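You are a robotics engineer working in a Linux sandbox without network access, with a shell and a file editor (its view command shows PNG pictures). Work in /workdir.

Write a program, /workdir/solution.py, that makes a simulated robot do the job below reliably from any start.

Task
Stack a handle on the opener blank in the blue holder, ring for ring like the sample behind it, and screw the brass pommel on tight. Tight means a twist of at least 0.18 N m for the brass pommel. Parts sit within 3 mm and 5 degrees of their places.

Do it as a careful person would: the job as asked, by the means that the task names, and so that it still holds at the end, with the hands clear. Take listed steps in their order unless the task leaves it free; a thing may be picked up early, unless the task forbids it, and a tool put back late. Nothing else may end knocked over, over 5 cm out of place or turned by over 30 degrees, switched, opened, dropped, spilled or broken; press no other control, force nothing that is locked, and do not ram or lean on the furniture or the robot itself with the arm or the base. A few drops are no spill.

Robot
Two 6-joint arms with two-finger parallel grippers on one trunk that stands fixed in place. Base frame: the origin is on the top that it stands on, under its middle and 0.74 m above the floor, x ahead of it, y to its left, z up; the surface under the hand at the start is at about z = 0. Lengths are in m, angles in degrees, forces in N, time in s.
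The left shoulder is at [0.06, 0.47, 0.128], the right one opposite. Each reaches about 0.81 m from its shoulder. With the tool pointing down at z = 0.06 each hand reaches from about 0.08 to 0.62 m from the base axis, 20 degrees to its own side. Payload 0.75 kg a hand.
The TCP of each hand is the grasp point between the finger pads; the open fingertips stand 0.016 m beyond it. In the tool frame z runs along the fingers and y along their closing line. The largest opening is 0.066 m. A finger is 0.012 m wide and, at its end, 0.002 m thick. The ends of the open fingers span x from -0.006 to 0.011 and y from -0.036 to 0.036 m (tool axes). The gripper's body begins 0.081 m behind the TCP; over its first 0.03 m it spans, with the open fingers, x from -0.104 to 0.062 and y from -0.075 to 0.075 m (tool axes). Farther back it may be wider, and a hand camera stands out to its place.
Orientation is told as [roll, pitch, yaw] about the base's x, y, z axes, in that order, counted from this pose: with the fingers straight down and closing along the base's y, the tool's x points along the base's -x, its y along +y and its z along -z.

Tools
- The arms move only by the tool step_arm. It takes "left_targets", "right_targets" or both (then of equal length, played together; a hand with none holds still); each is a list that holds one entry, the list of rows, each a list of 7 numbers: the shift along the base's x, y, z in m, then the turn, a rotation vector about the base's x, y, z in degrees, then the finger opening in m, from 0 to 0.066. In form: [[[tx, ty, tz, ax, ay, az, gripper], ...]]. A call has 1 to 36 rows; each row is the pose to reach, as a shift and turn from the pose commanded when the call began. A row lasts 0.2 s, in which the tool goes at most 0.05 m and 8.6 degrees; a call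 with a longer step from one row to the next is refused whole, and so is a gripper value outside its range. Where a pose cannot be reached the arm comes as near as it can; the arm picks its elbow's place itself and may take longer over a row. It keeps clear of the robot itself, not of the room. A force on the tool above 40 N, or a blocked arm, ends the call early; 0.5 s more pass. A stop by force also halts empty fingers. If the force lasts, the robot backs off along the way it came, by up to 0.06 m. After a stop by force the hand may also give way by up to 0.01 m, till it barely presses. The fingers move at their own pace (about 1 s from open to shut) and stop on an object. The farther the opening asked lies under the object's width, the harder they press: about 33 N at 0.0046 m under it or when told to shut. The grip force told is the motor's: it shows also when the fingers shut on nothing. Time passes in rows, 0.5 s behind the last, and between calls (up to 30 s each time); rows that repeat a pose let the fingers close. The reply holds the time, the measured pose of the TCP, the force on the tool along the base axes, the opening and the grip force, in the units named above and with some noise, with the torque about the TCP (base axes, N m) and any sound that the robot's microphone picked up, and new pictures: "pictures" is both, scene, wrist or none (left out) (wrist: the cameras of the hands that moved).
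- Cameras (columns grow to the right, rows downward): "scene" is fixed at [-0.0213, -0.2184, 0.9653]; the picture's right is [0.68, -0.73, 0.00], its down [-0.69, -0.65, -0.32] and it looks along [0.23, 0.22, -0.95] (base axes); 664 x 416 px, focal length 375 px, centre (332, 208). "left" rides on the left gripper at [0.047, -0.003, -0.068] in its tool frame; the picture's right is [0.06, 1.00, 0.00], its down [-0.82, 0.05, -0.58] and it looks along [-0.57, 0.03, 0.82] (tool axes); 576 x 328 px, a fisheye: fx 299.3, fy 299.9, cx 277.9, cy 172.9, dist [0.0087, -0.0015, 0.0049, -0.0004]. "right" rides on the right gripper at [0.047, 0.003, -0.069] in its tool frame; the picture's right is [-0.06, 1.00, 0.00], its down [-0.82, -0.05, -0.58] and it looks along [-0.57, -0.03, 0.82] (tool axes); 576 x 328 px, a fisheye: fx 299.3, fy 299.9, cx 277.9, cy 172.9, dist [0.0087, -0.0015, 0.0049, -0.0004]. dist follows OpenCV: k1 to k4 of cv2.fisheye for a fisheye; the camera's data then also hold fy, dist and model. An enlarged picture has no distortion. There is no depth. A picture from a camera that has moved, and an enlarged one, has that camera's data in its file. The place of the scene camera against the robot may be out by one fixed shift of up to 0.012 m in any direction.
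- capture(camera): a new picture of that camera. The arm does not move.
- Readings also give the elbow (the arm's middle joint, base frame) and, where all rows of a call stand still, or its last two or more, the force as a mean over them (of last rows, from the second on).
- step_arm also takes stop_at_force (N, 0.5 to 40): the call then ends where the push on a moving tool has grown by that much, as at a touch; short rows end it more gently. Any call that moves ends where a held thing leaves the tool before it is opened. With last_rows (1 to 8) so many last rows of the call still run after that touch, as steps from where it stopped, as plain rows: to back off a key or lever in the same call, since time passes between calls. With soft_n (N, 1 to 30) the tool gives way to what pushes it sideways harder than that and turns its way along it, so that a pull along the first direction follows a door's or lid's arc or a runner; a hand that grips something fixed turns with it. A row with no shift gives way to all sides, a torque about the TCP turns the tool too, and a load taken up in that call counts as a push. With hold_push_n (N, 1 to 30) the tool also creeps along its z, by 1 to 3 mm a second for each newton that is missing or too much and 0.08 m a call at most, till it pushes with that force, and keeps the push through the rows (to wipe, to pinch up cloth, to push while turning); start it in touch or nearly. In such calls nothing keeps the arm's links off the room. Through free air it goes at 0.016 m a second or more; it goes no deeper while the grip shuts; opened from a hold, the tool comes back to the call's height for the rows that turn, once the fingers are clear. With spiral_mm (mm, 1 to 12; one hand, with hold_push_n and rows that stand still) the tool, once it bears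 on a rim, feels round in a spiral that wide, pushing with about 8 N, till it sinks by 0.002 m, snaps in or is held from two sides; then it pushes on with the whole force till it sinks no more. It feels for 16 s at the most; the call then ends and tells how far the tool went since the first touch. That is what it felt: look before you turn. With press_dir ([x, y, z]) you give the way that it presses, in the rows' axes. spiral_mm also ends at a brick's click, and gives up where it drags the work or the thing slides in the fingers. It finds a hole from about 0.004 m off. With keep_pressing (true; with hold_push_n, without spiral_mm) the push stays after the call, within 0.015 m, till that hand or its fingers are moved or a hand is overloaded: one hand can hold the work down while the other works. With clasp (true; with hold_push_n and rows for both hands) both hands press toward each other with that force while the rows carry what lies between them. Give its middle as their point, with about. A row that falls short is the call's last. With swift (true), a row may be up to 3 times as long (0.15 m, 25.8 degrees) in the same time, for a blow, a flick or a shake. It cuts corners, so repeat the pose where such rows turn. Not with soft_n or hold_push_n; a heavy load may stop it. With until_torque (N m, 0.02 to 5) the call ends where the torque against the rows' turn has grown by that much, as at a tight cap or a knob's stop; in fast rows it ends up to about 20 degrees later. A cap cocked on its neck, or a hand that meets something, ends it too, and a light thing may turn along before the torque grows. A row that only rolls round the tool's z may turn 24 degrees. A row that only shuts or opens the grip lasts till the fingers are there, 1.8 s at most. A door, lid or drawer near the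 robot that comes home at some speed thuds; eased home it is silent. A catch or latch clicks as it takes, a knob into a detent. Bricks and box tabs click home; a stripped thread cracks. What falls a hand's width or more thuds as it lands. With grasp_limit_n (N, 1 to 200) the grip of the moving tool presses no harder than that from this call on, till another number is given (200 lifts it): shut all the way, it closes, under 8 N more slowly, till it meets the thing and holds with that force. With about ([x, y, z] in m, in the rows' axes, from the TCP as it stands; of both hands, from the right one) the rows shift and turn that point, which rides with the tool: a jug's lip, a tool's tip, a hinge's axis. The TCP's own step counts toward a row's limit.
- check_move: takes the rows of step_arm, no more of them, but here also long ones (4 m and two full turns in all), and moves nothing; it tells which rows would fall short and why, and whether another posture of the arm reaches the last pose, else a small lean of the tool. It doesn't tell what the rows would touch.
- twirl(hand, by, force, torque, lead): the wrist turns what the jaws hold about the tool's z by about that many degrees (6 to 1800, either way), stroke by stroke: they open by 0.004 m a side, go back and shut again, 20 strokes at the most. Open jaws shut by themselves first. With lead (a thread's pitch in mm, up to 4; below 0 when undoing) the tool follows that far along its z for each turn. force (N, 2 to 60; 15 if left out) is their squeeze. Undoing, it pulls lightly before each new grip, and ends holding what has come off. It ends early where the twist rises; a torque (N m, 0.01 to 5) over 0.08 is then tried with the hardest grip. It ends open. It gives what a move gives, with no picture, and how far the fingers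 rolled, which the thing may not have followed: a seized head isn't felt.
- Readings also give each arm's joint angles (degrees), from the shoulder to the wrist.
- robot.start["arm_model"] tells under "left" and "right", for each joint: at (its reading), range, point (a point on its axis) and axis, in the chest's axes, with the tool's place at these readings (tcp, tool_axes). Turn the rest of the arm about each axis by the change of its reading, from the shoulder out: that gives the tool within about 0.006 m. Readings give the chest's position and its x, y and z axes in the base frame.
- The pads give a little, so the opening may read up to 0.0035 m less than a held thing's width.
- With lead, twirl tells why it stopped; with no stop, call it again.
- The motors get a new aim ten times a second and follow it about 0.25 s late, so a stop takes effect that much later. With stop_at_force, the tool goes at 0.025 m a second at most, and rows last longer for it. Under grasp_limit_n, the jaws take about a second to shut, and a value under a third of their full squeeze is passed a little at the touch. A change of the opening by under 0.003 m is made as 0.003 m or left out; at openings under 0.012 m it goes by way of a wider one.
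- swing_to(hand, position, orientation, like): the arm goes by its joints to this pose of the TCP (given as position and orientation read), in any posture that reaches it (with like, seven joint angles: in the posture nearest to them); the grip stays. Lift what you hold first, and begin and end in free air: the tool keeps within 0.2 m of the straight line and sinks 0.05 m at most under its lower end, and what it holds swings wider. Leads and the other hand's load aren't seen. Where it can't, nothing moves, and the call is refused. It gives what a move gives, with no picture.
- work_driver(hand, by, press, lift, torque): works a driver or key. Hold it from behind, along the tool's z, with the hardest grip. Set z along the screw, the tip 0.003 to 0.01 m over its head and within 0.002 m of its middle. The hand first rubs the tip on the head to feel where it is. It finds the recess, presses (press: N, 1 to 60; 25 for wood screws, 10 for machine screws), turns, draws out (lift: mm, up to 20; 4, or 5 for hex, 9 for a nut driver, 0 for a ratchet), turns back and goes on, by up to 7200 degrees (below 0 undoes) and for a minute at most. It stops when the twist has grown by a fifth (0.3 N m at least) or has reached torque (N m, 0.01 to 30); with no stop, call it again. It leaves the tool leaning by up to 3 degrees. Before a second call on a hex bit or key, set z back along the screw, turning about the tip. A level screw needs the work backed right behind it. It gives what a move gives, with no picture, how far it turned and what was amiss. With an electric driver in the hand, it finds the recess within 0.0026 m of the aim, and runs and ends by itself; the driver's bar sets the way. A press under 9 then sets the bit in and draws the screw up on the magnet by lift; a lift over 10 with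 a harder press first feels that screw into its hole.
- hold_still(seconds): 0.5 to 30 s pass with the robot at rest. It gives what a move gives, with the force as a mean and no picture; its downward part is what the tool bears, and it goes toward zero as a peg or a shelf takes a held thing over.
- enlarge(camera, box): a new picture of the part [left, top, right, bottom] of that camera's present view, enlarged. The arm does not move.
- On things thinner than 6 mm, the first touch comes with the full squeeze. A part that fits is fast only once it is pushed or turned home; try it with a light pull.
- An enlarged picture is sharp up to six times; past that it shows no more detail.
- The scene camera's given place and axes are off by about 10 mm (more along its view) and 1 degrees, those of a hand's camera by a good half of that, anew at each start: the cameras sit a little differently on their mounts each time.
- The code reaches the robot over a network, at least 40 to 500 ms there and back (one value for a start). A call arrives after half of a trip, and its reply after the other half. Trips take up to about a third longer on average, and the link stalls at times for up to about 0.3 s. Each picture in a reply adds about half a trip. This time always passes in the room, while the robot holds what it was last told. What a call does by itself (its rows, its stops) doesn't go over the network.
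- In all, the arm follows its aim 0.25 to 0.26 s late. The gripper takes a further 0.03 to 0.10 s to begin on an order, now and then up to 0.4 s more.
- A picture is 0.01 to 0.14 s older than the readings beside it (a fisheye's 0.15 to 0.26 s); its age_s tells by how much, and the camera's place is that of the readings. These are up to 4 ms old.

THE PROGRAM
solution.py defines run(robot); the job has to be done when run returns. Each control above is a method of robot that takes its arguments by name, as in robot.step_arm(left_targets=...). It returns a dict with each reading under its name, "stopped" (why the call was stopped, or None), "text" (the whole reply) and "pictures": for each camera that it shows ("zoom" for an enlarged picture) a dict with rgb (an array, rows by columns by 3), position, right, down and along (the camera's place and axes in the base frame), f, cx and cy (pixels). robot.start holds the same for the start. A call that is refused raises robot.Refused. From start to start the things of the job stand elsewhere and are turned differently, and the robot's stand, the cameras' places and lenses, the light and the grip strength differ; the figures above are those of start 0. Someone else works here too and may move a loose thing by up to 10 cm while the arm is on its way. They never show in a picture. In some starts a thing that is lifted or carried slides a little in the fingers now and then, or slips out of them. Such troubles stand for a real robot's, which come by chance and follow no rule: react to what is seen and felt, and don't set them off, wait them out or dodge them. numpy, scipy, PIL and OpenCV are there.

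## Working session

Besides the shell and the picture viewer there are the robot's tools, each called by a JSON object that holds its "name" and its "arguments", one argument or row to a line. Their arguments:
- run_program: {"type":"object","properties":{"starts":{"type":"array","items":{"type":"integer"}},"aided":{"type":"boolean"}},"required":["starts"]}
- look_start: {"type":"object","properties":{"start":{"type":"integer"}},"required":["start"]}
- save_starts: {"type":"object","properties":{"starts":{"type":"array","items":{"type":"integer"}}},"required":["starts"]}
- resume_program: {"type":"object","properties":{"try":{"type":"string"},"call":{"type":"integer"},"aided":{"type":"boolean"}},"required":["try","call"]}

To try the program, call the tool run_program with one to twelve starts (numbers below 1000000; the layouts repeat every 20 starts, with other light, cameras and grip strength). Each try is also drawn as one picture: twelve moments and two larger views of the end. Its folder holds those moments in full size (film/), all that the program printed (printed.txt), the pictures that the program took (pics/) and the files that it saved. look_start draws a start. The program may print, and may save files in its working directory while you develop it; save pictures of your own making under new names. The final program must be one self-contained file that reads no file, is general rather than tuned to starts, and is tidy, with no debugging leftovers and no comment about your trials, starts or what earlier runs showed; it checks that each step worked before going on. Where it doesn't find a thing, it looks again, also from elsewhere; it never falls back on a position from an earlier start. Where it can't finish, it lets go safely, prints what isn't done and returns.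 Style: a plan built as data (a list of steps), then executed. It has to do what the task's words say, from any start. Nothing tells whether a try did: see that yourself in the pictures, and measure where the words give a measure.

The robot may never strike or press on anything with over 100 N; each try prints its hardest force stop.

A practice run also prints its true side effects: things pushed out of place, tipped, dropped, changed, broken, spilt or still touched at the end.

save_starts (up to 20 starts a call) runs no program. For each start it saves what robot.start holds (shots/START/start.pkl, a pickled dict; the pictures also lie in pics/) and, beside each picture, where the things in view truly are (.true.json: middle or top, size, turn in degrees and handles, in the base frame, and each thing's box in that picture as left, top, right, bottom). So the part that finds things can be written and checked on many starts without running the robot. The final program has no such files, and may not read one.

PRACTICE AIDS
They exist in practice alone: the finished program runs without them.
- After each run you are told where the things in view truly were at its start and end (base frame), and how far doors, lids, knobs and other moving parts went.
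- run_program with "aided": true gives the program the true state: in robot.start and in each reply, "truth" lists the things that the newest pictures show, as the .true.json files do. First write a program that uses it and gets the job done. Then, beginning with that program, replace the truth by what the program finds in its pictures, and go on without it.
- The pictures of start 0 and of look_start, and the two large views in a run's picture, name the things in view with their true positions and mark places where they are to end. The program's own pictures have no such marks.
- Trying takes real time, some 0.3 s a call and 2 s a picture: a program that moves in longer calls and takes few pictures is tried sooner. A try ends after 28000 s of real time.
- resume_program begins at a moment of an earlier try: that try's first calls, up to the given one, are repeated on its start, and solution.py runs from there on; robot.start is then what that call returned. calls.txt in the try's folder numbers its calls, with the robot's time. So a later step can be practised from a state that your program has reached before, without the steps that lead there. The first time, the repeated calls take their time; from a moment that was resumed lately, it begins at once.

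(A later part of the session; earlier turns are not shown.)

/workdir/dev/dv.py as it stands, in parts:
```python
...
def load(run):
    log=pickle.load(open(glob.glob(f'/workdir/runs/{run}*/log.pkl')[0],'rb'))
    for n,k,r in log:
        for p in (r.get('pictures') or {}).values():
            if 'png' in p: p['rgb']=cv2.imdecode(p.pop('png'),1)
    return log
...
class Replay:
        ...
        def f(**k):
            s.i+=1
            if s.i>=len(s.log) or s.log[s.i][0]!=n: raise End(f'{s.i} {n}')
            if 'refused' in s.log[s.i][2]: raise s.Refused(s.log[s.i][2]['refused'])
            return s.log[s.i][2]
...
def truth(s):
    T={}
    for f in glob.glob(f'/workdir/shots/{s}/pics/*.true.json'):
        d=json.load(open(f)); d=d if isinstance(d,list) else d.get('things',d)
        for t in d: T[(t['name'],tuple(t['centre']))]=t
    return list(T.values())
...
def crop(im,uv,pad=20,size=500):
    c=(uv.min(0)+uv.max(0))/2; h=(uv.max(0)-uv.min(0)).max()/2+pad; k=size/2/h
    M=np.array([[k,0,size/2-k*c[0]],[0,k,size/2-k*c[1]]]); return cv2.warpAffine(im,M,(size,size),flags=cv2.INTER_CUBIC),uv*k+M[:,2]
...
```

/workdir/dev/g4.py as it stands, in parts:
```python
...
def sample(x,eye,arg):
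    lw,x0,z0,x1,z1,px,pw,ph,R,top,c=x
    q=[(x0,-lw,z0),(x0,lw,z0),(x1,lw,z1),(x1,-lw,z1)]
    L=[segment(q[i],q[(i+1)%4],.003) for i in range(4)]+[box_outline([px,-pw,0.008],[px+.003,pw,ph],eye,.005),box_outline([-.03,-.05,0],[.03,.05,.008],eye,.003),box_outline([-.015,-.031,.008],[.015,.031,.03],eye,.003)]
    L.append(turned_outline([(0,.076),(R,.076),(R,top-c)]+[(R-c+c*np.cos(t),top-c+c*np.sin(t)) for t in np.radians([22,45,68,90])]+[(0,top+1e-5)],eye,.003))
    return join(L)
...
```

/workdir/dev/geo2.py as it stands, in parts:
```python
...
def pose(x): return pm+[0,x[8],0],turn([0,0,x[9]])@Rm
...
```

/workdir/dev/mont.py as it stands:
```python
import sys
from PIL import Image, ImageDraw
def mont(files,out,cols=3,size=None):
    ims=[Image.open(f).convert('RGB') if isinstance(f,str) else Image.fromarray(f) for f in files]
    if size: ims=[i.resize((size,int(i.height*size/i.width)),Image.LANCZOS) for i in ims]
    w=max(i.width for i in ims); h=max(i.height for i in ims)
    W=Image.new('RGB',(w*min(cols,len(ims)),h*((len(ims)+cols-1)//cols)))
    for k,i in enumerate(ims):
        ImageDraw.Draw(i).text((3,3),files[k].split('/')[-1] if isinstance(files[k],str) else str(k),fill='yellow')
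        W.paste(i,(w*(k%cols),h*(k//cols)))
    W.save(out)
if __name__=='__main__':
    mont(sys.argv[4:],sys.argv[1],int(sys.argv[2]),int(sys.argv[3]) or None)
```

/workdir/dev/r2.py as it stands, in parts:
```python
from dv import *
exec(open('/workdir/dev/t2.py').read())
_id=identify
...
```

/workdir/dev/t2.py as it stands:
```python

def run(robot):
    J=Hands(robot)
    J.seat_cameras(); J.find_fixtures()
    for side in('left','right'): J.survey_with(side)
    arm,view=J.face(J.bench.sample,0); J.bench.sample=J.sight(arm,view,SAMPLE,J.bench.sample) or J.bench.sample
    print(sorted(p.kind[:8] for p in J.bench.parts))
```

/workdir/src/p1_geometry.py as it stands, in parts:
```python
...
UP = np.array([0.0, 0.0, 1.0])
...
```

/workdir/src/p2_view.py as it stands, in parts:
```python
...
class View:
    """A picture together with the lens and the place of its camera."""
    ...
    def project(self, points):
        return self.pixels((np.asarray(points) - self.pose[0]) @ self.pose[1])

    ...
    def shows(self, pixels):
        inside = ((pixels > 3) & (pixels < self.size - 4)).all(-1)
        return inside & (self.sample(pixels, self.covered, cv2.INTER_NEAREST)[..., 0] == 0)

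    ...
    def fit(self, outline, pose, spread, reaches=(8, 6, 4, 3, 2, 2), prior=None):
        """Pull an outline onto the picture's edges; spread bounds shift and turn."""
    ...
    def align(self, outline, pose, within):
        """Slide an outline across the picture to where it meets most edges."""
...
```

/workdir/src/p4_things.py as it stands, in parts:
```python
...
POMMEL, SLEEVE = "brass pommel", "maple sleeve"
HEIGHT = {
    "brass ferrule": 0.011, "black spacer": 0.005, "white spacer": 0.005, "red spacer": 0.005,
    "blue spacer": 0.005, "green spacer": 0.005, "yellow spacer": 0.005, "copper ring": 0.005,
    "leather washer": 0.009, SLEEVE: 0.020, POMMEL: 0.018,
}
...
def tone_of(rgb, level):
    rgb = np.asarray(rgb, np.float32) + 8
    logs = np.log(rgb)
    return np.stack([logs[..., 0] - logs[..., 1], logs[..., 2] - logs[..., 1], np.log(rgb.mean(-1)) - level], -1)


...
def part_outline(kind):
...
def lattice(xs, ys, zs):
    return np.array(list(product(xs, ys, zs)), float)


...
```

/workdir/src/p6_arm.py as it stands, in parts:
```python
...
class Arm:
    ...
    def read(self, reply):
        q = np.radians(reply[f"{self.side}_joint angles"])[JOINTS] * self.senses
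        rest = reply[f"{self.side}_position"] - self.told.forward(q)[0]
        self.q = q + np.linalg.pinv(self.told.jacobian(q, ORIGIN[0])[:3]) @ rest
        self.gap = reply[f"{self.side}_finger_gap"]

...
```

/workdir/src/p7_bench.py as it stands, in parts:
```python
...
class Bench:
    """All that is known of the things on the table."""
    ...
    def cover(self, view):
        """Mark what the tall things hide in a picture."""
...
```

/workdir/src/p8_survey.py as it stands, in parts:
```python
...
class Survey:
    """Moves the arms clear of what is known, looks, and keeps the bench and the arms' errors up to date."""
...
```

{"name": "run_program", "arguments": {
  "starts": [1,2,3,6,7,8,10,11,12,14,16,17],
  "aided": true
}}

```text
start 1: the program ran to its end; ended at 45 s after 20 calls; force stops 0; side effects: none; picture: runs/008_start1/film.png
truly, at the start (base frame, m): brass ferrule middle [0.192, 0.234, 0.023], turned -57.0 degrees; black spacer middle [0.011, -0.136, 0.02], turned -84.0 degrees; red spacer middle [0.175, 0.154, 0.02], turned -57.0 degrees; white spacer middle [0.081, -0.246, 0.02], turned -84.0 degrees; leather washer middle [0.209, 0.314, 0.022], turned -57.0 degrees; leather washer middle [0.023, -0.251, 0.022], turned -84.0 degrees; copper ring middle [0.112, 0.251, 0.02], turned -57.0 degrees; maple sleeve middle [0.165, 0.028, 0.01], turned 125.0 degrees; copper ring middle [0.069, -0.13, 0.02], turned -84.0 degrees; leather washer middle [0.272, 0.217, 0.022], turned -57.0 degrees; leather washer middle [0.127, -0.124, 0.022], turned -84.0 degrees; white spacer middle [0.017, -0.194, 0.02], turned -84.0 degrees; blue spacer middle [0.16, 0.283, 0.02], turned -57.0 degrees; black spacer middle [0.241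, 0.266, 0.02], turned -57.0 degrees; brass pommel middle [0.075, -0.188, 0.026], turned -84.0 degrees; left ring board middle [0.192, 0.234, 0.011], turned -57.0 degrees
truly, at the end (base frame, m): brass ferrule middle [0.192, 0.234, 0.023], turned -57.0 degrees; black spacer middle [0.011, -0.136, 0.02], turned -84.0 degrees; red spacer middle [0.175, 0.154, 0.02], turned -57.0 degrees; white spacer middle [0.081, -0.246, 0.02], turned -84.0 degrees; leather washer middle [0.209, 0.314, 0.022], turned -57.0 degrees; leather washer middle [0.023, -0.251, 0.022], turned -84.0 degrees; copper ring middle [0.112, 0.251, 0.02], turned -57.0 degrees; maple sleeve middle [0.165, 0.028, 0.01], turned 125.0 degrees; copper ring middle [0.069, -0.13, 0.02], turned -84.0 degrees; leather washer middle [0.272, 0.217, 0.022], turned -57.0 degrees; leather washer middle [0.127, -0.124, 0.022], turned -84.0 degrees; white spacer middle [0.017, -0.194, 0.02], turned -84.0 degrees; blue spacer middle [0.16, 0.283, 0.02], turned -57.0 degrees; black spacer middle [0.241, 0.266, 0.02], turned -57.0 degrees; brass pommel middle [0.075, -0.188, 0.026], turned -84.0 degrees; opener blank middle [0.1, 0.05, 0.1], turned -90.0 degrees
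['black sp', 'black sp', 'blue spa', 'blue spa', 'brass po', 'brass po', 'brass po', 'brass po', 'brass po', 'copper r', 'green sp', 'leather ', 'leather ', 'leather ', 'leather ', 'maple sl', 'maple sl', 'maple sl', 'maple sl', 'maple sl', 'maple sl', 'maple sl', 'red spac', 'white sp', 'white sp', 'yellow s']

start 2: the program ran to its end; ended at 40 s after 17 calls; force stops 0; side effects: none; picture: runs/008_start2/film.png
truly, at the start (base frame, m): brass ferrule middle [0.105, 0.188, 0.023], turned -88.0 degrees; black spacer middle [0.104, -0.165, 0.02], turned -89.0 degrees; red spacer middle [0.049, 0.127, 0.02], turned -88.0 degrees; white spacer middle [0.164, -0.28, 0.02], turned -89.0 degrees; leather washer middle [0.161, 0.248, 0.022], turned -88.0 degrees; leather washer middle [0.106, -0.281, 0.022], turned -89.0 degrees; copper ring middle [0.045, 0.243, 0.02], turned -88.0 degrees; maple sleeve middle [0.077, -0.035, 0.01], turned -89.0 degrees; copper ring middle [0.162, -0.164, 0.02], turned -89.0 degrees; leather washer middle [0.165, 0.132, 0.022], turned -88.0 degrees; leather washer middle [0.22, -0.163, 0.022], turned -89.0 degrees; white spacer middle [0.105, -0.223, 0.02], turned -89.0 degrees; blue spacer middle [0.103, 0.245, 0.02], turned -88.0 degrees; black spacer middle [0.163, 0.19, 0.02], turned -88.0 degrees; brass pommel middle [0.167, -0.251, 0.018], turned 70.0 degrees; yellow spacer middle [0.222, -0.279, 0.02], turned -89.0 degrees
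truly, at the end (base frame, m): brass ferrule middle [0.105, 0.188, 0.023], turned -88.0 degrees; black spacer middle [0.104, -0.165, 0.02], turned -89.0 degrees; red spacer middle [0.049, 0.127, 0.02], turned -88.0 degrees; white spacer middle [0.164, -0.28, 0.02], turned -89.0 degrees; leather washer middle [0.161, 0.248, 0.022], turned -88.0 degrees; leather washer middle [0.106, -0.281, 0.022], turned -89.0 degrees; copper ring middle [0.045, 0.243, 0.02], turned -88.0 degrees; maple sleeve middle [0.077, -0.035, 0.01], turned -89.0 degrees; copper ring middle [0.162, -0.164, 0.02], turned -89.0 degrees; leather washer middle [0.165, 0.132, 0.022], turned -88.0 degrees; leather washer middle [0.22, -0.163, 0.022], turned -89.0 degrees; white spacer middle [0.105, -0.223, 0.02], turned -89.0 degrees; blue spacer middle [0.103, 0.245, 0.02], turned -88.0 degrees; black spacer middle [0.163, 0.19, 0.02], turned -88.0 degrees; brass pommel middle [0.167, -0.251, 0.018], turned 70.0 degrees; opener blank middle [0.2, 0.0, 0.1], turned -90.0 degrees
['black sp', 'black sp', 'blue spa', 'brass po', 'brass po', 'brass po', 'brass po', 'copper r', 'copper r', 'copper r', 'green sp', 'leather ', 'leather ', 'leather ', 'leather ', 'maple sl', 'maple sl', 'maple sl', 'red spac', 'white sp', 'white sp']

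start 3: the program ran to its end; ended at 37 s after 18 calls; force stops 0; side effects: none; picture: runs/008_start3/film.png
truly, at the start (base frame, m): brass ferrule middle [0.221, 0.128, 0.023], turned -68.0 degrees; black spacer middle [0.248, -0.211, 0.02], turned -112.0 degrees; red spacer middle [0.188, 0.052, 0.02], turned -68.0 degrees; white spacer middle [0.258, -0.34, 0.02], turned -112.0 degrees; leather washer middle [0.253, 0.203, 0.022], turned -68.0 degrees; leather washer middle [0.205, -0.319, 0.022], turned -112.0 degrees; copper ring middle [0.145, 0.16, 0.02], turned -68.0 degrees; maple sleeve middle [0.297, -0.022, 0.01], turned 79.0 degrees; copper ring middle [0.302, -0.233, 0.02], turned -112.0 degrees; leather washer middle [0.296, 0.095, 0.022], turned -68.0 degrees; leather washer middle [0.356, -0.254, 0.022], turned -112.0 degrees; white spacer middle [0.226, -0.265, 0.02], turned -112.0 degrees; blue spacer middle [0.199, 0.182, 0.02], turned -68.0 degrees; black spacer middle [0.275, 0.149, 0.02], turned -68.0 degrees; brass pommel middle [0.254, -0.387, 0.009], turned 82.0 degrees; opener blank middle [0.3, -0.1, 0.1], turned -90.0 degrees
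truly, at the end (base frame, m): brass ferrule middle [0.221, 0.128, 0.023], turned -68.0 degrees; black spacer middle [0.248, -0.211, 0.02], turned -112.0 degrees; red spacer middle [0.188, 0.052, 0.02], turned -68.0 degrees; white spacer middle [0.258, -0.34, 0.02], turned -112.0 degrees; leather washer middle [0.253, 0.203, 0.022], turned -68.0 degrees; leather washer middle [0.205, -0.319, 0.022], turned -112.0 degrees; copper ring middle [0.145, 0.16, 0.02], turned -68.0 degrees; maple sleeve middle [0.297, -0.022, 0.01], turned 79.0 degrees; copper ring middle [0.302, -0.233, 0.02], turned -112.0 degrees; leather washer middle [0.296, 0.095, 0.022], turned -68.0 degrees; leather washer middle [0.356, -0.254, 0.022], turned -112.0 degrees; white spacer middle [0.226, -0.265, 0.02], turned -112.0 degrees; blue spacer middle [0.199, 0.182, 0.02], turned -68.0 degrees; black spacer middle [0.275, 0.149, 0.02], turned -68.0 degrees; brass pommel middle [0.254, -0.387, 0.009], turned 82.0 degrees; opener blank middle [0.3, -0.1, 0.1], turned -90.0 degrees
['black sp', 'black sp', 'blue spa', 'brass po', 'brass po', 'brass po', 'brass po', 'brass po', 'brass po', 'copper r', 'green sp', 'leather ', 'leather ', 'leather ', 'maple sl', 'maple sl', 'maple sl', 'maple sl', 'maple sl', 'maple sl', 'maple sl', 'red spac', 'white sp', 'white sp']

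start 6: the program ran to its end; ended at 40 s after 17 calls; force stops 0; side effects: none; picture: runs/008_start6/film.png
truly, at the start (base frame, m): brass ferrule middle [0.165, 0.173, 0.023], turned -100.0 degrees; black spacer middle [0.117, -0.127, 0.02], turned -120.0 degrees; red spacer middle [0.097, 0.127, 0.02], turned -100.0 degrees; white spacer middle [0.109, -0.256, 0.02], turned -120.0 degrees; leather washer middle [0.232, 0.22, 0.022], turned -100.0 degrees; leather washer middle [0.059, -0.227, 0.022], turned -120.0 degrees; copper ring middle [0.118, 0.241, 0.02], turned -100.0 degrees; maple sleeve middle [0.342, -0.193, 0.01], turned 171.0 degrees; copper ring middle [0.167, -0.156, 0.02], turned -120.0 degrees; leather washer middle [0.211, 0.106, 0.022], turned -100.0 degrees; leather washer middle [0.217, -0.185, 0.022], turned -120.0 degrees; white spacer middle [0.088, -0.177, 0.02], turned -120.0 degrees; blue spacer middle [0.175, 0.23, 0.02], turned -100.0 degrees; black spacer middle [0.222, 0.163, 0.02], turned -100.0 degrees; brass pommel middle [0.153, -0.191, 0.022], turned 121.0 degrees; yellow spacer middle [0.16, -0.285, 0.02], turned -120.0 degrees
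truly, at the end (base frame, m): brass ferrule middle [0.165, 0.173, 0.023], turned -100.0 degrees; black spacer middle [0.117, -0.127, 0.02], turned -120.0 degrees; red spacer middle [0.097, 0.127, 0.02], turned -100.0 degrees; white spacer middle [0.109, -0.256, 0.02], turned -120.0 degrees; leather washer middle [0.232, 0.22, 0.022], turned -100.0 degrees; leather washer middle [0.059, -0.227, 0.022], turned -120.0 degrees; copper ring middle [0.118, 0.241, 0.02], turned -100.0 degrees; maple sleeve middle [0.342, -0.193, 0.01], turned 171.0 degrees; copper ring middle [0.167, -0.156, 0.02], turned -120.0 degrees; leather washer middle [0.211, 0.106, 0.022], turned -100.0 degrees; leather washer middle [0.217, -0.185, 0.022], turned -120.0 degrees; white spacer middle [0.088, -0.177, 0.02], turned -120.0 degrees; blue spacer middle [0.175, 0.23, 0.02], turned -100.0 degrees; black spacer middle [0.222, 0.163, 0.02], turned -100.0 degrees; brass pommel middle [0.153, -0.191, 0.022], turned 121.0 degrees; opener blank middle [0.2, -0.05, 0.1], turned -90.0 degrees
['black sp', 'black sp', 'black sp', 'black sp', 'blue spa', 'brass po', 'brass po', 'brass po', 'copper r', 'copper r', 'green sp', 'leather ', 'leather ', 'leather ', 'leather ', 'maple sl', 'maple sl', 'maple sl', 'maple sl', 'maple sl', 'maple sl', 'red spac', 'white sp', 'white sp']

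start 7: the program ran to its end; ended at 38 s after 17 calls; force stops 0; side effects: none; picture: runs/008_start7/film.png
truly, at the start (base frame, m): brass ferrule middle [0.123, 0.253, 0.023], turned -71.0 degrees; black spacer middle [0.108, -0.114, 0.02], turned -60.0 degrees; red spacer middle [0.087, 0.179, 0.02], turned -71.0 degrees; white spacer middle [0.216, -0.186, 0.02], turned -60.0 degrees; leather washer middle [0.159, 0.326, 0.022], turned -71.0 degrees; leather washer middle [0.165, -0.215, 0.022], turned -60.0 degrees; copper ring middle [0.049, 0.289, 0.02], turned -71.0 degrees; maple sleeve middle [0.319, 0.198, 0.01], turned -10.0 degrees; copper ring middle [0.158, -0.085, 0.02], turned -60.0 degrees; leather washer middle [0.197, 0.217, 0.022], turned -71.0 degrees; leather washer middle [0.208, -0.056, 0.022], turned -60.0 degrees; white spacer middle [0.137, -0.164, 0.02], turned -60.0 degrees; blue spacer middle [0.104, 0.308, 0.02], turned -71.0 degrees; black spacer middle [0.178, 0.272, 0.02], turned -71.0 degrees; brass pommel middle [0.237, -0.223, 0.009], turned -119.0 degrees; opener blank middle [0.15, 0.1, 0.1], turned -90.0 degrees
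truly, at the end (base frame, m): brass ferrule middle [0.123, 0.253, 0.023], turned -71.0 degrees; black spacer middle [0.108, -0.114, 0.02], turned -60.0 degrees; red spacer middle [0.087, 0.179, 0.02], turned -71.0 degrees; white spacer middle [0.216, -0.186, 0.02], turned -60.0 degrees; leather washer middle [0.159, 0.326, 0.022], turned -71.0 degrees; leather washer middle [0.165, -0.215, 0.022], turned -60.0 degrees; copper ring middle [0.049, 0.289, 0.02], turned -71.0 degrees; maple sleeve middle [0.319, 0.198, 0.01], turned -10.0 degrees; copper ring middle [0.158, -0.085, 0.02], turned -60.0 degrees; leather washer middle [0.197, 0.217, 0.022], turned -71.0 degrees; leather washer middle [0.208, -0.056, 0.022], turned -60.0 degrees; white spacer middle [0.137, -0.164, 0.02], turned -60.0 degrees; blue spacer middle [0.104, 0.308, 0.02], turned -71.0 degrees; black spacer middle [0.178, 0.272, 0.02], turned -71.0 degrees; brass pommel middle [0.237, -0.223, 0.009], turned -119.0 degrees; opener blank middle [0.15, 0.1, 0.1], turned -90.0 degrees
['black sp', 'black sp', 'blue spa', 'brass po', 'brass po', 'brass po', 'brass po', 'copper r', 'copper r', 'copper r', 'green sp', 'leather ', 'leather ', 'leather ', 'leather ', 'maple sl', 'maple sl', 'maple sl', 'maple sl', 'maple sl', 'maple sl', 'red spac', 'white sp', 'white sp', 'yellow s']

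start 8: the program ran to its end; ended at 42 s after 20 calls; force stops 0; side effects: none; picture: runs/008_start8/film.png
truly, at the start (base frame, m): brass ferrule middle [0.147, 0.163, 0.023], turned -91.0 degrees; black spacer middle [0.132, -0.189, 0.02], turned -60.0 degrees; red spacer middle [0.088, 0.106, 0.02], turned -91.0 degrees; white spacer middle [0.24, -0.261, 0.02], turned -60.0 degrees; leather washer middle [0.206, 0.22, 0.022], turned -91.0 degrees; leather washer middle [0.189, -0.29, 0.022], turned -60.0 degrees; copper ring middle [0.09, 0.222, 0.02], turned -91.0 degrees; maple sleeve middle [0.302, 0.069, 0.01], turned 54.0 degrees; copper ring middle [0.182, -0.16, 0.02], turned -60.0 degrees; leather washer middle [0.204, 0.104, 0.022], turned -91.0 degrees; leather washer middle [0.233, -0.132, 0.022], turned -60.0 degrees; white spacer middle [0.161, -0.239, 0.02], turned -60.0 degrees; blue spacer middle [0.148, 0.221, 0.02], turned -91.0 degrees; black spacer middle [0.205, 0.162, 0.02], turned -91.0 degrees; brass pommel middle [0.27, -0.293, 0.009], turned -152.0 degrees; left ring board middle [0.147, 0.163, 0.011], turned -91.0 degrees
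truly, at the end (base frame, m): brass ferrule middle [0.147, 0.163, 0.023], turned -91.0 degrees; black spacer middle [0.132, -0.189, 0.02], turned -60.0 degrees; red spacer middle [0.088, 0.106, 0.02], turned -91.0 degrees; white spacer middle [0.24, -0.261, 0.02], turned -60.0 degrees; leather washer middle [0.206, 0.22, 0.022], turned -91.0 degrees; leather washer middle [0.189, -0.29, 0.022], turned -60.0 degrees; copper ring middle [0.09, 0.222, 0.02], turned -91.0 degrees; maple sleeve middle [0.302, 0.069, 0.01], turned 54.0 degrees; copper ring middle [0.182, -0.16, 0.02], turned -60.0 degrees; leather washer middle [0.204, 0.104, 0.022], turned -91.0 degrees; leather washer middle [0.233, -0.132, 0.022], turned -60.0 degrees; white spacer middle [0.161, -0.239, 0.02], turned -60.0 degrees; blue spacer middle [0.148, 0.221, 0.02], turned -91.0 degrees; black spacer middle [0.205, 0.162, 0.02], turned -91.0 degrees; brass pommel middle [0.27, -0.293, 0.009], turned -152.0 degrees; opener blank middle [0.15, 0.0, 0.1], turned -90.0 degrees
['black sp', 'black sp', 'blue spa', 'blue spa', 'brass po', 'brass po', 'brass po', 'brass po', 'brass po', 'copper r', 'copper r', 'green sp', 'leather ', 'leather ', 'leather ', 'leather ', 'maple sl', 'maple sl', 'maple sl', 'maple sl', 'maple sl', 'maple sl', 'maple sl', 'maple sl', 'red spac', 'white sp', 'white sp', 'white sp', 'white sp']

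start 10: the program ran to its end; ended at 35 s after 17 calls; force stops 0; side effects: none; picture: runs/008_start10/film.png
truly, at the start (base frame, m): brass ferrule middle [0.167, -0.227, 0.023], turned 126.0 degrees; black spacer middle [0.177, 0.184, 0.02], turned 103.0 degrees; red spacer middle [0.18, -0.146, 0.02], turned 126.0 degrees; white spacer middle [0.095, 0.285, 0.02], turned 103.0 degrees; leather washer middle [0.155, -0.308, 0.022], turned 126.0 degrees; leather washer middle [0.152, 0.298, 0.022], turned 103.0 degrees; copper ring middle [0.248, -0.239, 0.02], turned 126.0 degrees; maple sleeve middle [0.269, 0.228, 0.01], turned 30.0 degrees; copper ring middle [0.12, 0.172, 0.02], turned 103.0 degrees; leather washer middle [0.086, -0.214, 0.022], turned 126.0 degrees; leather washer middle [0.064, 0.159, 0.022], turned 103.0 degrees; white spacer middle [0.164, 0.241, 0.02], turned 103.0 degrees; blue spacer middle [0.201, -0.274, 0.02], turned 126.0 degrees; black spacer middle [0.12, -0.261, 0.02], turned 126.0 degrees; brass pommel middle [0.084, 0.325, 0.013], turned -160.0 degrees; green spacer middle [0.214, -0.193, 0.02], turned 126.0 degrees
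truly, at the end (base frame, m): brass ferrule middle [0.167, -0.227, 0.023], turned 126.0 degrees; black spacer middle [0.177, 0.184, 0.02], turned 103.0 degrees; red spacer middle [0.18, -0.146, 0.02], turned 126.0 degrees; white spacer middle [0.095, 0.285, 0.02], turned 103.0 degrees; leather washer middle [0.155, -0.308, 0.022], turned 126.0 degrees; leather washer middle [0.152, 0.298, 0.022], turned 103.0 degrees; copper ring middle [0.248, -0.239, 0.02], turned 126.0 degrees; maple sleeve middle [0.269, 0.228, 0.01], turned 30.0 degrees; copper ring middle [0.12, 0.172, 0.02], turned 103.0 degrees; leather washer middle [0.086, -0.214, 0.022], turned 126.0 degrees; leather washer middle [0.064, 0.159, 0.022], turned 103.0 degrees; white spacer middle [0.164, 0.241, 0.02], turned 103.0 degrees; blue spacer middle [0.201, -0.274, 0.02], turned 126.0 degrees; black spacer middle [0.12, -0.261, 0.02], turned 126.0 degrees; brass pommel middle [0.084, 0.325, 0.013], turned -160.0 degrees; left ring board middle [0.167, -0.227, 0.011], turned 126.0 degrees
Traceback (most recent call last):
  File "solution.py", line 1427, in run
    try: _run(r)
         ~~~~^^^
  File "solution.py", line 1410, in run
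    arm,view=J.face(J.bench.sample,0); J.bench.sample=J.sight(arm,view,SAMPLE,J.bench.sample) or J.bench.sample
             ~~~~~~^^^^^^^^^^^^^^^^^^
  File "solution.py", line 1154, in face
    self.travel(arm, q, WIDE_OPEN, hold=2)
    ~~~~~~~~~~~^^^^^^^^^^^^^^^^^^^^^^^^^^^
  File "solution.py", line 984, in travel
    arm.play(best[1], hold, free=hold > 0)
    ~~~~~~~~^^^^^^^^^^^^^^^^^^^^^^^^^^^^^^
  File "solution.py", line 677, in play
    self.take(self.robot.step_arm(**{f"{self.side}_targets": [targets]}))
              ~~~~~~~~~~~~~~~~~~~^^^^^^^^^^^^^^^^^^^^^^^^^^^^^^^^^^^^^^^
  File "solution.py", line 1420, in f
    try: r=getattr(s._r,n)(**k)
           ~~~~~~~~~~~~~~~^^^^^
Refused: the rows must be a list of 1 to 36 entries

start 11: the program ran to its end; ended at 40 s after 18 calls; force stops 0; side effects: none; picture: runs/008_start11/film.png
truly, at the start (base frame, m): brass ferrule middle [0.4, 0.111, 0.023], turned -108.0 degrees; black spacer middle [0.309, -0.179, 0.02], turned -96.0 degrees; red spacer middle [0.327, 0.074, 0.02], turned -108.0 degrees; white spacer middle [0.354, -0.3, 0.02], turned -96.0 degrees; leather washer middle [0.473, 0.148, 0.022], turned -108.0 degrees; leather washer middle [0.296, -0.294, 0.022], turned -96.0 degrees; copper ring middle [0.363, 0.184, 0.02], turned -108.0 degrees; maple sleeve middle [0.254, -0.091, 0.01], turned -74.0 degrees; copper ring middle [0.366, -0.185, 0.02], turned -96.0 degrees; leather washer middle [0.438, 0.038, 0.022], turned -108.0 degrees; leather washer middle [0.424, -0.191, 0.022], turned -96.0 degrees; white spacer middle [0.303, -0.236, 0.02], turned -96.0 degrees; blue spacer middle [0.418, 0.166, 0.02], turned -108.0 degrees; black spacer middle [0.455, 0.093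, 0.02], turned -108.0 degrees; brass pommel middle [0.36, -0.243, 0.026], turned -96.0 degrees; opener blank middle [0.3, -0.05, 0.1], turned -90.0 degrees
truly, at the end (base frame, m): brass ferrule middle [0.4, 0.111, 0.023], turned -108.0 degrees; black spacer middle [0.309, -0.179, 0.02], turned -96.0 degrees; red spacer middle [0.327, 0.074, 0.02], turned -108.0 degrees; white spacer middle [0.354, -0.3, 0.02], turned -96.0 degrees; leather washer middle [0.473, 0.148, 0.022], turned -108.0 degrees; leather washer middle [0.296, -0.294, 0.022], turned -96.0 degrees; copper ring middle [0.363, 0.184, 0.02], turned -108.0 degrees; maple sleeve middle [0.254, -0.091, 0.01], turned -74.0 degrees; copper ring middle [0.366, -0.185, 0.02], turned -96.0 degrees; leather washer middle [0.438, 0.038, 0.022], turned -108.0 degrees; leather washer middle [0.424, -0.191, 0.022], turned -96.0 degrees; white spacer middle [0.303, -0.236, 0.02], turned -96.0 degrees; blue spacer middle [0.418, 0.166, 0.02], turned -108.0 degrees; black spacer middle [0.455, 0.093, 0.02], turned -108.0 degrees; brass pommel middle [0.36, -0.243, 0.026], turned -96.0 degrees; opener blank middle [0.3, -0.05, 0.1], turned -90.0 degrees
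['black sp', 'black sp', 'blue spa', 'brass po', 'brass po', 'copper r', 'copper r', 'green sp', 'leather ', 'leather ', 'leather ', 'leather ', 'maple sl', 'maple sl', 'maple sl', 'maple sl', 'maple sl', 'maple sl', 'red spac', 'white sp', 'white sp', 'yellow s']

start 12: the program ran to its end; ended at 38 s after 17 calls; force stops 0; side effects: none; picture: runs/008_start12/film.png
truly, at the start (base frame, m): brass ferrule middle [0.334, 0.242, 0.023], turned -60.0 degrees; black spacer middle [0.243, -0.089, 0.02], turned -90.0 degrees; red spacer middle [0.313, 0.162, 0.02], turned -60.0 degrees; white spacer middle [0.301, -0.205, 0.02], turned -90.0 degrees; leather washer middle [0.355, 0.321, 0.022], turned -60.0 degrees; leather washer middle [0.243, -0.205, 0.022], turned -90.0 degrees; copper ring middle [0.255, 0.263, 0.02], turned -60.0 degrees; maple sleeve middle [0.267, -0.269, 0.01], turned -133.0 degrees; copper ring middle [0.301, -0.089, 0.02], turned -90.0 degrees; leather washer middle [0.414, 0.221, 0.022], turned -60.0 degrees; leather washer middle [0.359, -0.09, 0.022], turned -90.0 degrees; white spacer middle [0.243, -0.147, 0.02], turned -90.0 degrees; blue spacer middle [0.305, 0.292, 0.02], turned -60.0 degrees; black spacer middle [0.384, 0.271, 0.02], turned -60.0 degrees; brass pommel middle [0.317, -0.161, 0.018], turned -103.0 degrees; green spacer middle [0.284, 0.213, 0.02], turned -60.0 degrees
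truly, at the end (base frame, m): brass ferrule middle [0.334, 0.242, 0.023], turned -60.0 degrees; black spacer middle [0.243, -0.089, 0.02], turned -90.0 degrees; red spacer middle [0.313, 0.162, 0.02], turned -60.0 degrees; white spacer middle [0.301, -0.205, 0.02], turned -90.0 degrees; leather washer middle [0.355, 0.321, 0.022], turned -60.0 degrees; leather washer middle [0.243, -0.205, 0.022], turned -90.0 degrees; copper ring middle [0.255, 0.263, 0.02], turned -60.0 degrees; maple sleeve middle [0.267, -0.269, 0.01], turned -133.0 degrees; copper ring middle [0.301, -0.089, 0.02], turned -90.0 degrees; leather washer middle [0.414, 0.221, 0.022], turned -60.0 degrees; leather washer middle [0.359, -0.09, 0.022], turned -90.0 degrees; white spacer middle [0.243, -0.147, 0.02], turned -90.0 degrees; blue spacer middle [0.305, 0.292, 0.02], turned -60.0 degrees; black spacer middle [0.384, 0.271, 0.02], turned -60.0 degrees; brass pommel middle [0.317, -0.161, 0.018], turned -103.0 degrees; opener blank middle [0.3, 0.05, 0.1], turned -90.0 degrees
['black sp', 'black sp', 'blue spa', 'brass po', 'brass po', 'brass po', 'brass po', 'copper r', 'copper r', 'green sp', 'leather ', 'leather ', 'leather ', 'leather ', 'maple sl', 'maple sl', 'maple sl', 'maple sl', 'maple sl', 'maple sl', 'maple sl', 'maple sl', 'red spac', 'white sp', 'white sp']

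start 14: the program ran to its end; ended at 33 s after 17 calls; force stops 0; side effects: none; picture: runs/008_start14/film.png
truly, at the start (base frame, m): brass ferrule middle [0.176, 0.236, 0.023], turned -53.0 degrees; black spacer middle [0.175, -0.118, 0.02], turned -76.0 degrees; red spacer middle [0.165, 0.155, 0.02], turned -53.0 degrees; white spacer middle [0.26, -0.216, 0.02], turned -76.0 degrees; leather washer middle [0.187, 0.317, 0.022], turned -53.0 degrees; leather washer middle [0.203, -0.23, 0.022], turned -76.0 degrees; copper ring middle [0.095, 0.247, 0.02], turned -53.0 degrees; maple sleeve middle [0.418, 0.128, 0.01], turned 51.0 degrees; copper ring middle [0.231, -0.104, 0.02], turned -76.0 degrees; leather washer middle [0.257, 0.225, 0.022], turned -53.0 degrees; leather washer middle [0.287, -0.089, 0.022], turned -76.0 degrees; white spacer middle [0.189, -0.174, 0.02], turned -76.0 degrees; blue spacer middle [0.141, 0.282, 0.02], turned -53.0 degrees; black spacer middle [0.222, 0.271, 0.02], turned -53.0 degrees; brass pommel middle [0.243, -0.141, 0.022], turned 83.0 degrees; left ring board middle [0.176, 0.236, 0.011], turned -53.0 degrees
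truly, at the end (base frame, m): brass ferrule middle [0.176, 0.236, 0.023], turned -53.0 degrees; black spacer middle [0.175, -0.118, 0.02], turned -76.0 degrees; red spacer middle [0.165, 0.155, 0.02], turned -53.0 degrees; white spacer middle [0.26, -0.216, 0.02], turned -76.0 degrees; leather washer middle [0.187, 0.317, 0.022], turned -53.0 degrees; leather washer middle [0.203, -0.23, 0.022], turned -76.0 degrees; copper ring middle [0.095, 0.247, 0.02], turned -53.0 degrees; maple sleeve middle [0.418, 0.128, 0.01], turned 51.0 degrees; copper ring middle [0.231, -0.104, 0.02], turned -76.0 degrees; leather washer middle [0.257, 0.225, 0.022], turned -53.0 degrees; leather washer middle [0.287, -0.089, 0.022], turned -76.0 degrees; white spacer middle [0.189, -0.174, 0.02], turned -76.0 degrees; blue spacer middle [0.141, 0.282, 0.02], turned -53.0 degrees; black spacer middle [0.222, 0.271, 0.02], turned -53.0 degrees; brass pommel middle [0.243, -0.141, 0.022], turned 83.0 degrees; opener blank middle [0.25, 0.05, 0.1], turned -90.0 degrees
['black sp', 'black sp', 'blue spa', 'brass po', 'brass po', 'brass po', 'copper r', 'green sp', 'leather ', 'leather ', 'leather ', 'leather ', 'maple sl', 'maple sl', 'maple sl', 'maple sl', 'maple sl', 'maple sl', 'maple sl', 'red spac', 'white sp', 'white sp', 'yellow s']

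start 16: the program ran to its end; ended at 45 s after 22 calls; force stops 0; side effects: none; picture: runs/008_start16/film.png
truly, at the start (base frame, m): brass ferrule middle [0.359, 0.173, 0.023], turned -69.0 degrees; black spacer middle [0.113, -0.104, 0.02], turned -101.0 degrees; red spacer middle [0.326, 0.098, 0.02], turned -69.0 degrees; white spacer middle [0.147, -0.229, 0.02], turned -101.0 degrees; leather washer middle [0.392, 0.248, 0.022], turned -69.0 degrees; leather washer middle [0.09, -0.218, 0.022], turned -101.0 degrees; copper ring middle [0.284, 0.206, 0.02], turned -69.0 degrees; maple sleeve middle [0.174, -0.315, 0.01], turned 69.0 degrees; copper ring middle [0.17, -0.116, 0.02], turned -101.0 degrees; leather washer middle [0.434, 0.14, 0.022], turned -69.0 degrees; leather washer middle [0.227, -0.127, 0.022], turned -101.0 degrees; white spacer middle [0.101, -0.161, 0.02], turned -101.0 degrees; blue spacer middle [0.338, 0.227, 0.02], turned -69.0 degrees; black spacer middle [0.413, 0.194, 0.02], turned -69.0 degrees; brass pommel middle [0.249, -0.3, 0.009], turned -54.0 degrees; opener blank middle [0.2, 0.0, 0.1], turned -90.0 degrees
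truly, at the end (base frame, m): brass ferrule middle [0.359, 0.173, 0.023], turned -69.0 degrees; black spacer middle [0.113, -0.104, 0.02], turned -101.0 degrees; red spacer middle [0.326, 0.098, 0.02], turned -69.0 degrees; white spacer middle [0.147, -0.229, 0.02], turned -101.0 degrees; leather washer middle [0.392, 0.248, 0.022], turned -69.0 degrees; leather washer middle [0.09, -0.218, 0.022], turned -101.0 degrees; copper ring middle [0.284, 0.206, 0.02], turned -69.0 degrees; maple sleeve middle [0.174, -0.315, 0.01], turned 69.0 degrees; copper ring middle [0.17, -0.116, 0.02], turned -101.0 degrees; leather washer middle [0.434, 0.14, 0.022], turned -69.0 degrees; leather washer middle [0.227, -0.127, 0.022], turned -101.0 degrees; white spacer middle [0.101, -0.161, 0.02], turned -101.0 degrees; blue spacer middle [0.338, 0.227, 0.02], turned -69.0 degrees; black spacer middle [0.413, 0.194, 0.02], turned -69.0 degrees; brass pommel middle [0.249, -0.3, 0.009], turned -54.0 degrees; opener blank middle [0.2, 0.0, 0.1], turned -90.0 degrees
['black sp', 'black sp', 'blue spa', 'brass po', 'brass po', 'brass po', 'brass po', 'brass po', 'copper r', 'green sp', 'leather ', 'leather ', 'leather ', 'leather ', 'maple sl', 'maple sl', 'maple sl', 'maple sl', 'maple sl', 'maple sl', 'maple sl', 'maple sl', 'maple sl', 'red spac', 'white sp', 'white sp', 'yellow s']

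start 17: the program ran to its end; ended at 32 s after 17 calls; force stops 0; side effects: none; picture: runs/008_start17/film.png
truly, at the start (base frame, m): brass ferrule middle [0.293, 0.323, 0.023], turned -125.0 degrees; black spacer middle [0.225, 0.0, 0.02], turned -98.0 degrees; red spacer middle [0.212, 0.309, 0.02], turned -125.0 degrees; white spacer middle [0.265, -0.123, 0.02], turned -98.0 degrees; leather washer middle [0.373, 0.338, 0.022], turned -125.0 degrees; leather washer middle [0.208, -0.114, 0.022], turned -98.0 degrees; copper ring middle [0.278, 0.404, 0.02], turned -125.0 degrees; maple sleeve middle [0.313, -0.218, 0.01], turned -171.0 degrees; copper ring middle [0.282, -0.008, 0.02], turned -98.0 degrees; leather washer middle [0.307, 0.243, 0.022], turned -125.0 degrees; leather washer middle [0.34, -0.016, 0.022], turned -98.0 degrees; white spacer middle [0.217, -0.057, 0.02], turned -98.0 degrees; blue spacer middle [0.326, 0.371, 0.02], turned -125.0 degrees; black spacer middle [0.34, 0.29, 0.02], turned -125.0 degrees; brass pommel middle [0.274, -0.065, 0.026], turned -98.0 degrees; green spacer middle [0.245, 0.356, 0.02], turned -125.0 degrees
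truly, at the end (base frame, m): brass ferrule middle [0.293, 0.323, 0.023], turned -125.0 degrees; black spacer middle [0.225, 0.0, 0.02], turned -98.0 degrees; red spacer middle [0.212, 0.309, 0.02], turned -125.0 degrees; white spacer middle [0.265, -0.123, 0.02], turned -98.0 degrees; leather washer middle [0.373, 0.338, 0.022], turned -125.0 degrees; leather washer middle [0.208, -0.114, 0.022], turned -98.0 degrees; copper ring middle [0.278, 0.404, 0.02], turned -125.0 degrees; maple sleeve middle [0.313, -0.218, 0.01], turned -171.0 degrees; copper ring middle [0.282, -0.008, 0.02], turned -98.0 degrees; leather washer middle [0.307, 0.243, 0.022], turned -125.0 degrees; leather washer middle [0.34, -0.016, 0.022], turned -98.0 degrees; white spacer middle [0.217, -0.057, 0.02], turned -98.0 degrees; blue spacer middle [0.326, 0.371, 0.02], turned -125.0 degrees; black spacer middle [0.34, 0.29, 0.02], turned -125.0 degrees; brass pommel middle [0.274, -0.065, 0.026], turned -98.0 degrees; opener blank middle [0.25, 0.1, 0.1], turned -90.0 degrees
['black sp', 'black sp', 'blue spa', 'brass fe', 'brass po', 'brass po', 'brass po', 'copper r', 'copper r', 'copper r', 'copper r', 'green sp', 'leather ', 'leather ', 'leather ', 'leather ', 'maple sl', 'maple sl', 'maple sl', 'maple sl', 'maple sl', 'maple sl', 'maple sl', 'maple sl', 'red spac', 'white sp', 'white sp']
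```

```bash
cd /workdir/dev; cat > ds1.py <<'E'
from dv import *
import dv,copy
exec(open('/workdir/dev/t2.py').read())
D=[]
def alltruth(L,s):
    T={}
    for n,k,r in L:
        for t in r.get('truth') or []: T[(t['name'],tuple(np.round(t['centre'],2)))]=t
    for t in truth(s): T.setdefault((t['name'],tuple(np.round(t['centre'],2))),t)
    return list(T.values())
for run_ in ['007_start0']+[f'008_start{s}/' for s in (1,2,3,6,7,8,10,11,12,14,16,17)]:
    L=load(run_); s=int(run_.strip('/').split('start')[1]); T=alltruth(L,s)
    def note(self,arm,view,point,within):
        self.bench.cover(view); D.append(dict(s=s,side=arm.side,view=view,level=arm.level,point=point,bench=copy.deepcopy(self.bench),T=T))
    Survey.note_parts=note
    try: run(Replay(L))
    except (End,Exception) as e: print(s,repr(e))
    print(s,len(T),sorted({t['name'] for t in T}-set(HEIGHT)),sum(t['name'] in HEIGHT for t in T))
for d in D:
    d['view']._grain={}; d['view'].image=d['view'].image.astype(np.uint8); d['view']=d['view'].__dict__; d['bench']=d['bench'].__dict__
pickle.dump(D,open('/workdir/tmp/ds1.pkl','wb')); print(len(D))
E
time python3 ds1.py
```

```text
[]
0 19 ['opener blank', 'right ring board'] 17Traceback (most recent call last):
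  File "/workdir/dev/ds1.py", line 12, in <module>
    L=load(run_); s=int(run_.strip('/').split('start')[1]); T=alltruth(L,s)
  File "/workdir/dev/dv.py", line 7, in load
    log=pickle.load(open(glob.glob(f'/workdir/runs/{run}*/log.pkl')[0],'rb'))
                         ~~~~~~~~~~~~~~~~~~~~~~~~~~~~~~~~~~~~~~~~~~^^^
IndexError: list index out of range

real	0m3.139s
user	0m3.171s
sys	0m0.148s
```

```bash
cd /workdir/dev; sed -i "s#glob.glob(f'/workdir/runs/{run}\*/log.pkl')\[0\]#sorted(glob.glob(f'/workdir/runs/{run}*/log.pkl'),key=len)[0]#" dv.py; sed -i "s#008_start{s}/'#008_start{s}'#" ds1.py; time python3 ds1.py | grep -v '^\[\]'
cat > ds.py <<'E'
from dv import *
import dv
def dataset(f='/workdir/tmp/ds1.pkl'):
    D=pickle.load(open(f,'rb'))
    for d in D:
        v=View.__new__(View); v.__dict__=d['view']; v.image=v.image.astype(np.float32); d['view']=v
        b=Bench.__new__(Bench); b.__dict__=d['bench']; d['bench']=b
    return D
E
cat > ds2.py <<'E'
from ds import *
D=dataset(); S=[]
for n,d in enumerate(D):
    v=d['view']
    P=[t for t in d['T'] if t['name'] in HEIGHT and np.abs(np.array(t['centre'][:2])-d['point'][:2]).max()<.19]
    for t in P:
        k=t['name']; c=np.array(t['centre']); 
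        if not v.shows(v.project(c+lattice((-.016,.016),(-.016,.016),[0]))).all(): continue
        o=part_outline(k); f=v.fit(o,v.align(o,(c,np.eye(3)),.011)[0],[.01,.01,.003,.02,.02,.001],(6,4,3,2,2))
        top=f.pose[0]+UP*HEIGHT[k]/2*(1 if k!=POMMEL else .5)
        a=np.arange(24)*np.pi/12; ring=np.c_[np.cos(a),np.sin(a),0*a]
        tones=tone_of(v.sample(v.project(top+np.vstack([r*ring for r in(.0065,.0085,.0105)]))),d['level'])
        S.append(dict(n=n,s=d['s'],kind=k,pose=f.pose,sup=f.support,err=f.pose[0]-c,tones=tones,tone=np.median(tones,0),crop=crop(v.image.astype(np.uint8),v.project(f.pose[0]+lattice((-.014,.014),(-.014,.014),[0])),4,96)[0],level=d['level']))
pickle.dump(S,open('/workdir/tmp/ds2.pkl','wb'))
rows=[]
for k in HEIGHT:
    A=sorted([x for x in S if x['kind']==k],key=lambda x:x['tone'][2]); T=np.array([x['tone'] for x in A])
    print(k,len(A),'sup',np.percentile([x['sup'] for x in A],[0,10,50]).round(2),'dark',T[:4].mean(0).round(2),'mid',np.median(T,0).round(2),'bright',T[-3:].mean(0).round(2))
    rows.append(np.hstack([A[int(i)]['crop'] for i in np.linspace(0,len(A)-1,19)]))
cv2.imwrite('/workdir/tmp/m.png',np.vstack(rows)[...,::-1])
E=np.array([x['err'] for x in S]); print(E.mean(0),E.std(0))
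for s in (0,1,2,3,6,7,8,10,11,12,14,16,17): print(s,[round(d['level'],2) for d in D if d['s']==s],end='; ')
E
python3 ds2.py
```

```text
0 19 ['opener blank', 'right ring board'] 17
1 20 ['left ring board', 'opener blank', 'right ring board'] 17
2 20 ['left ring board', 'opener blank', 'right ring board'] 17
3 20 ['left ring board', 'opener blank', 'right ring board'] 17
6 18 ['opener blank'] 17
7 20 ['left ring board', 'opener blank', 'right ring board'] 17
8 20 ['left ring board', 'opener blank', 'right ring board'] 17
10 Refused('the rows must be a list of 1 to 36 entries')
10 19 ['left ring board', 'opener blank'] 17
11 18 ['opener blank'] 17
12 20 ['left ring board', 'opener blank', 'right ring board'] 17
14 20 ['left ring board', 'opener blank', 'right ring board'] 17
16 19 ['opener blank', 'right ring board'] 17
17 19 ['opener blank', 'right ring board'] 17
52
brass ferrule 26 sup [0.79 0.8  0.86] dark [ 0.38 -1.82 -0.04] mid [ 0.22 -0.53  0.41] bright [ 0.06 -0.08  0.8 ]
black spacer 52 sup [0.41 0.76 0.79] dark [ 0.09 -0.09 -0.86] mid [ 0.06 -0.04 -0.43] bright [ 0.12 -0.14  0.13]
white spacer 52 sup [0.67 0.72 0.77] dark [ 0.03 -0.02  0.65] mid [ 0.03 -0.02  0.79] bright [ 0.05 -0.03  0.91]
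red spacer 21 sup [0.71 0.8  0.83] dark [ 1.32 -0.7   0.06] mid [ 0.77 -0.1   0.25] bright [ 0.61 -0.07  0.35]
blue spacer 26 sup [0.72 0.76 0.82] dark [-0.89  0.52  0.01] mid [-0.62  0.46  0.25] bright [-0.21  0.28  0.39]
green spacer 26 sup [0.75 0.79 0.82] dark [-0.8  -0.73  0.03] mid [-0.45 -0.46  0.2 ] bright [-0.33 -0.36  0.33]
yellow spacer 25 sup [0.36 0.75 0.81] dark [ 0.25 -0.99  0.42] mid [ 0.21 -0.6   0.55] bright [ 0.22 -0.54  0.63]
copper ring 51 sup [0.29 0.78 0.85] dark [ 0.59 -0.79 -0.03] mid [ 0.39 -0.34  0.47] bright [ 0.16 -0.08  0.78]
leather washer 94 sup [0.39 0.72 0.8 ] dark [ 0.51 -0.47 -0.4 ] mid [ 0.49 -0.46 -0.2 ] bright [ 0.4  -0.38  0.22]
maple sleeve 9 sup [0.72 0.76 0.79] dark [ 0.12 -0.16  0.55] mid [ 0.13 -0.19  0.65] bright [ 0.16 -0.22  0.7 ]
brass pommel 23 sup [0.7  0.75 0.92] dark [ 0.33 -0.99 -0.02] mid [ 0.29 -0.83  0.21] bright [ 0.23 -0.62  0.38]
[-0.0006 -0.0006  0.001 ] [0.006  0.0047 0.0018]
0 [4.61, 4.53, 4.66, 4.58]; 1 [4.82, 4.54, 4.57, 4.63]; 2 [4.64, 4.37, 4.53, 4.53]; 3 [4.89, 4.7, 4.57, 4.68]; 6 [4.77, 4.65, 4.86, 4.87]; 7 [4.61, 4.59, 4.59, 4.48]; 8 [4.72, 4.48, 4.46, 4.48]; 10 [4.69, 4.49, 4.81, 4.74]; 11 [4.65, 4.54, 4.75, 4.46]; 12 [4.66, 4.51, 4.62, 4.57]; 14 [4.47, 4.3, 4.55, 4.57]; 16 [4.48, 4.49, 4.52, 4.58]; 17 [4.54, 4.6, 4.52, 4.54]; 
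real	0m33.148s
user	0m32.631s
sys	0m0.664s
```

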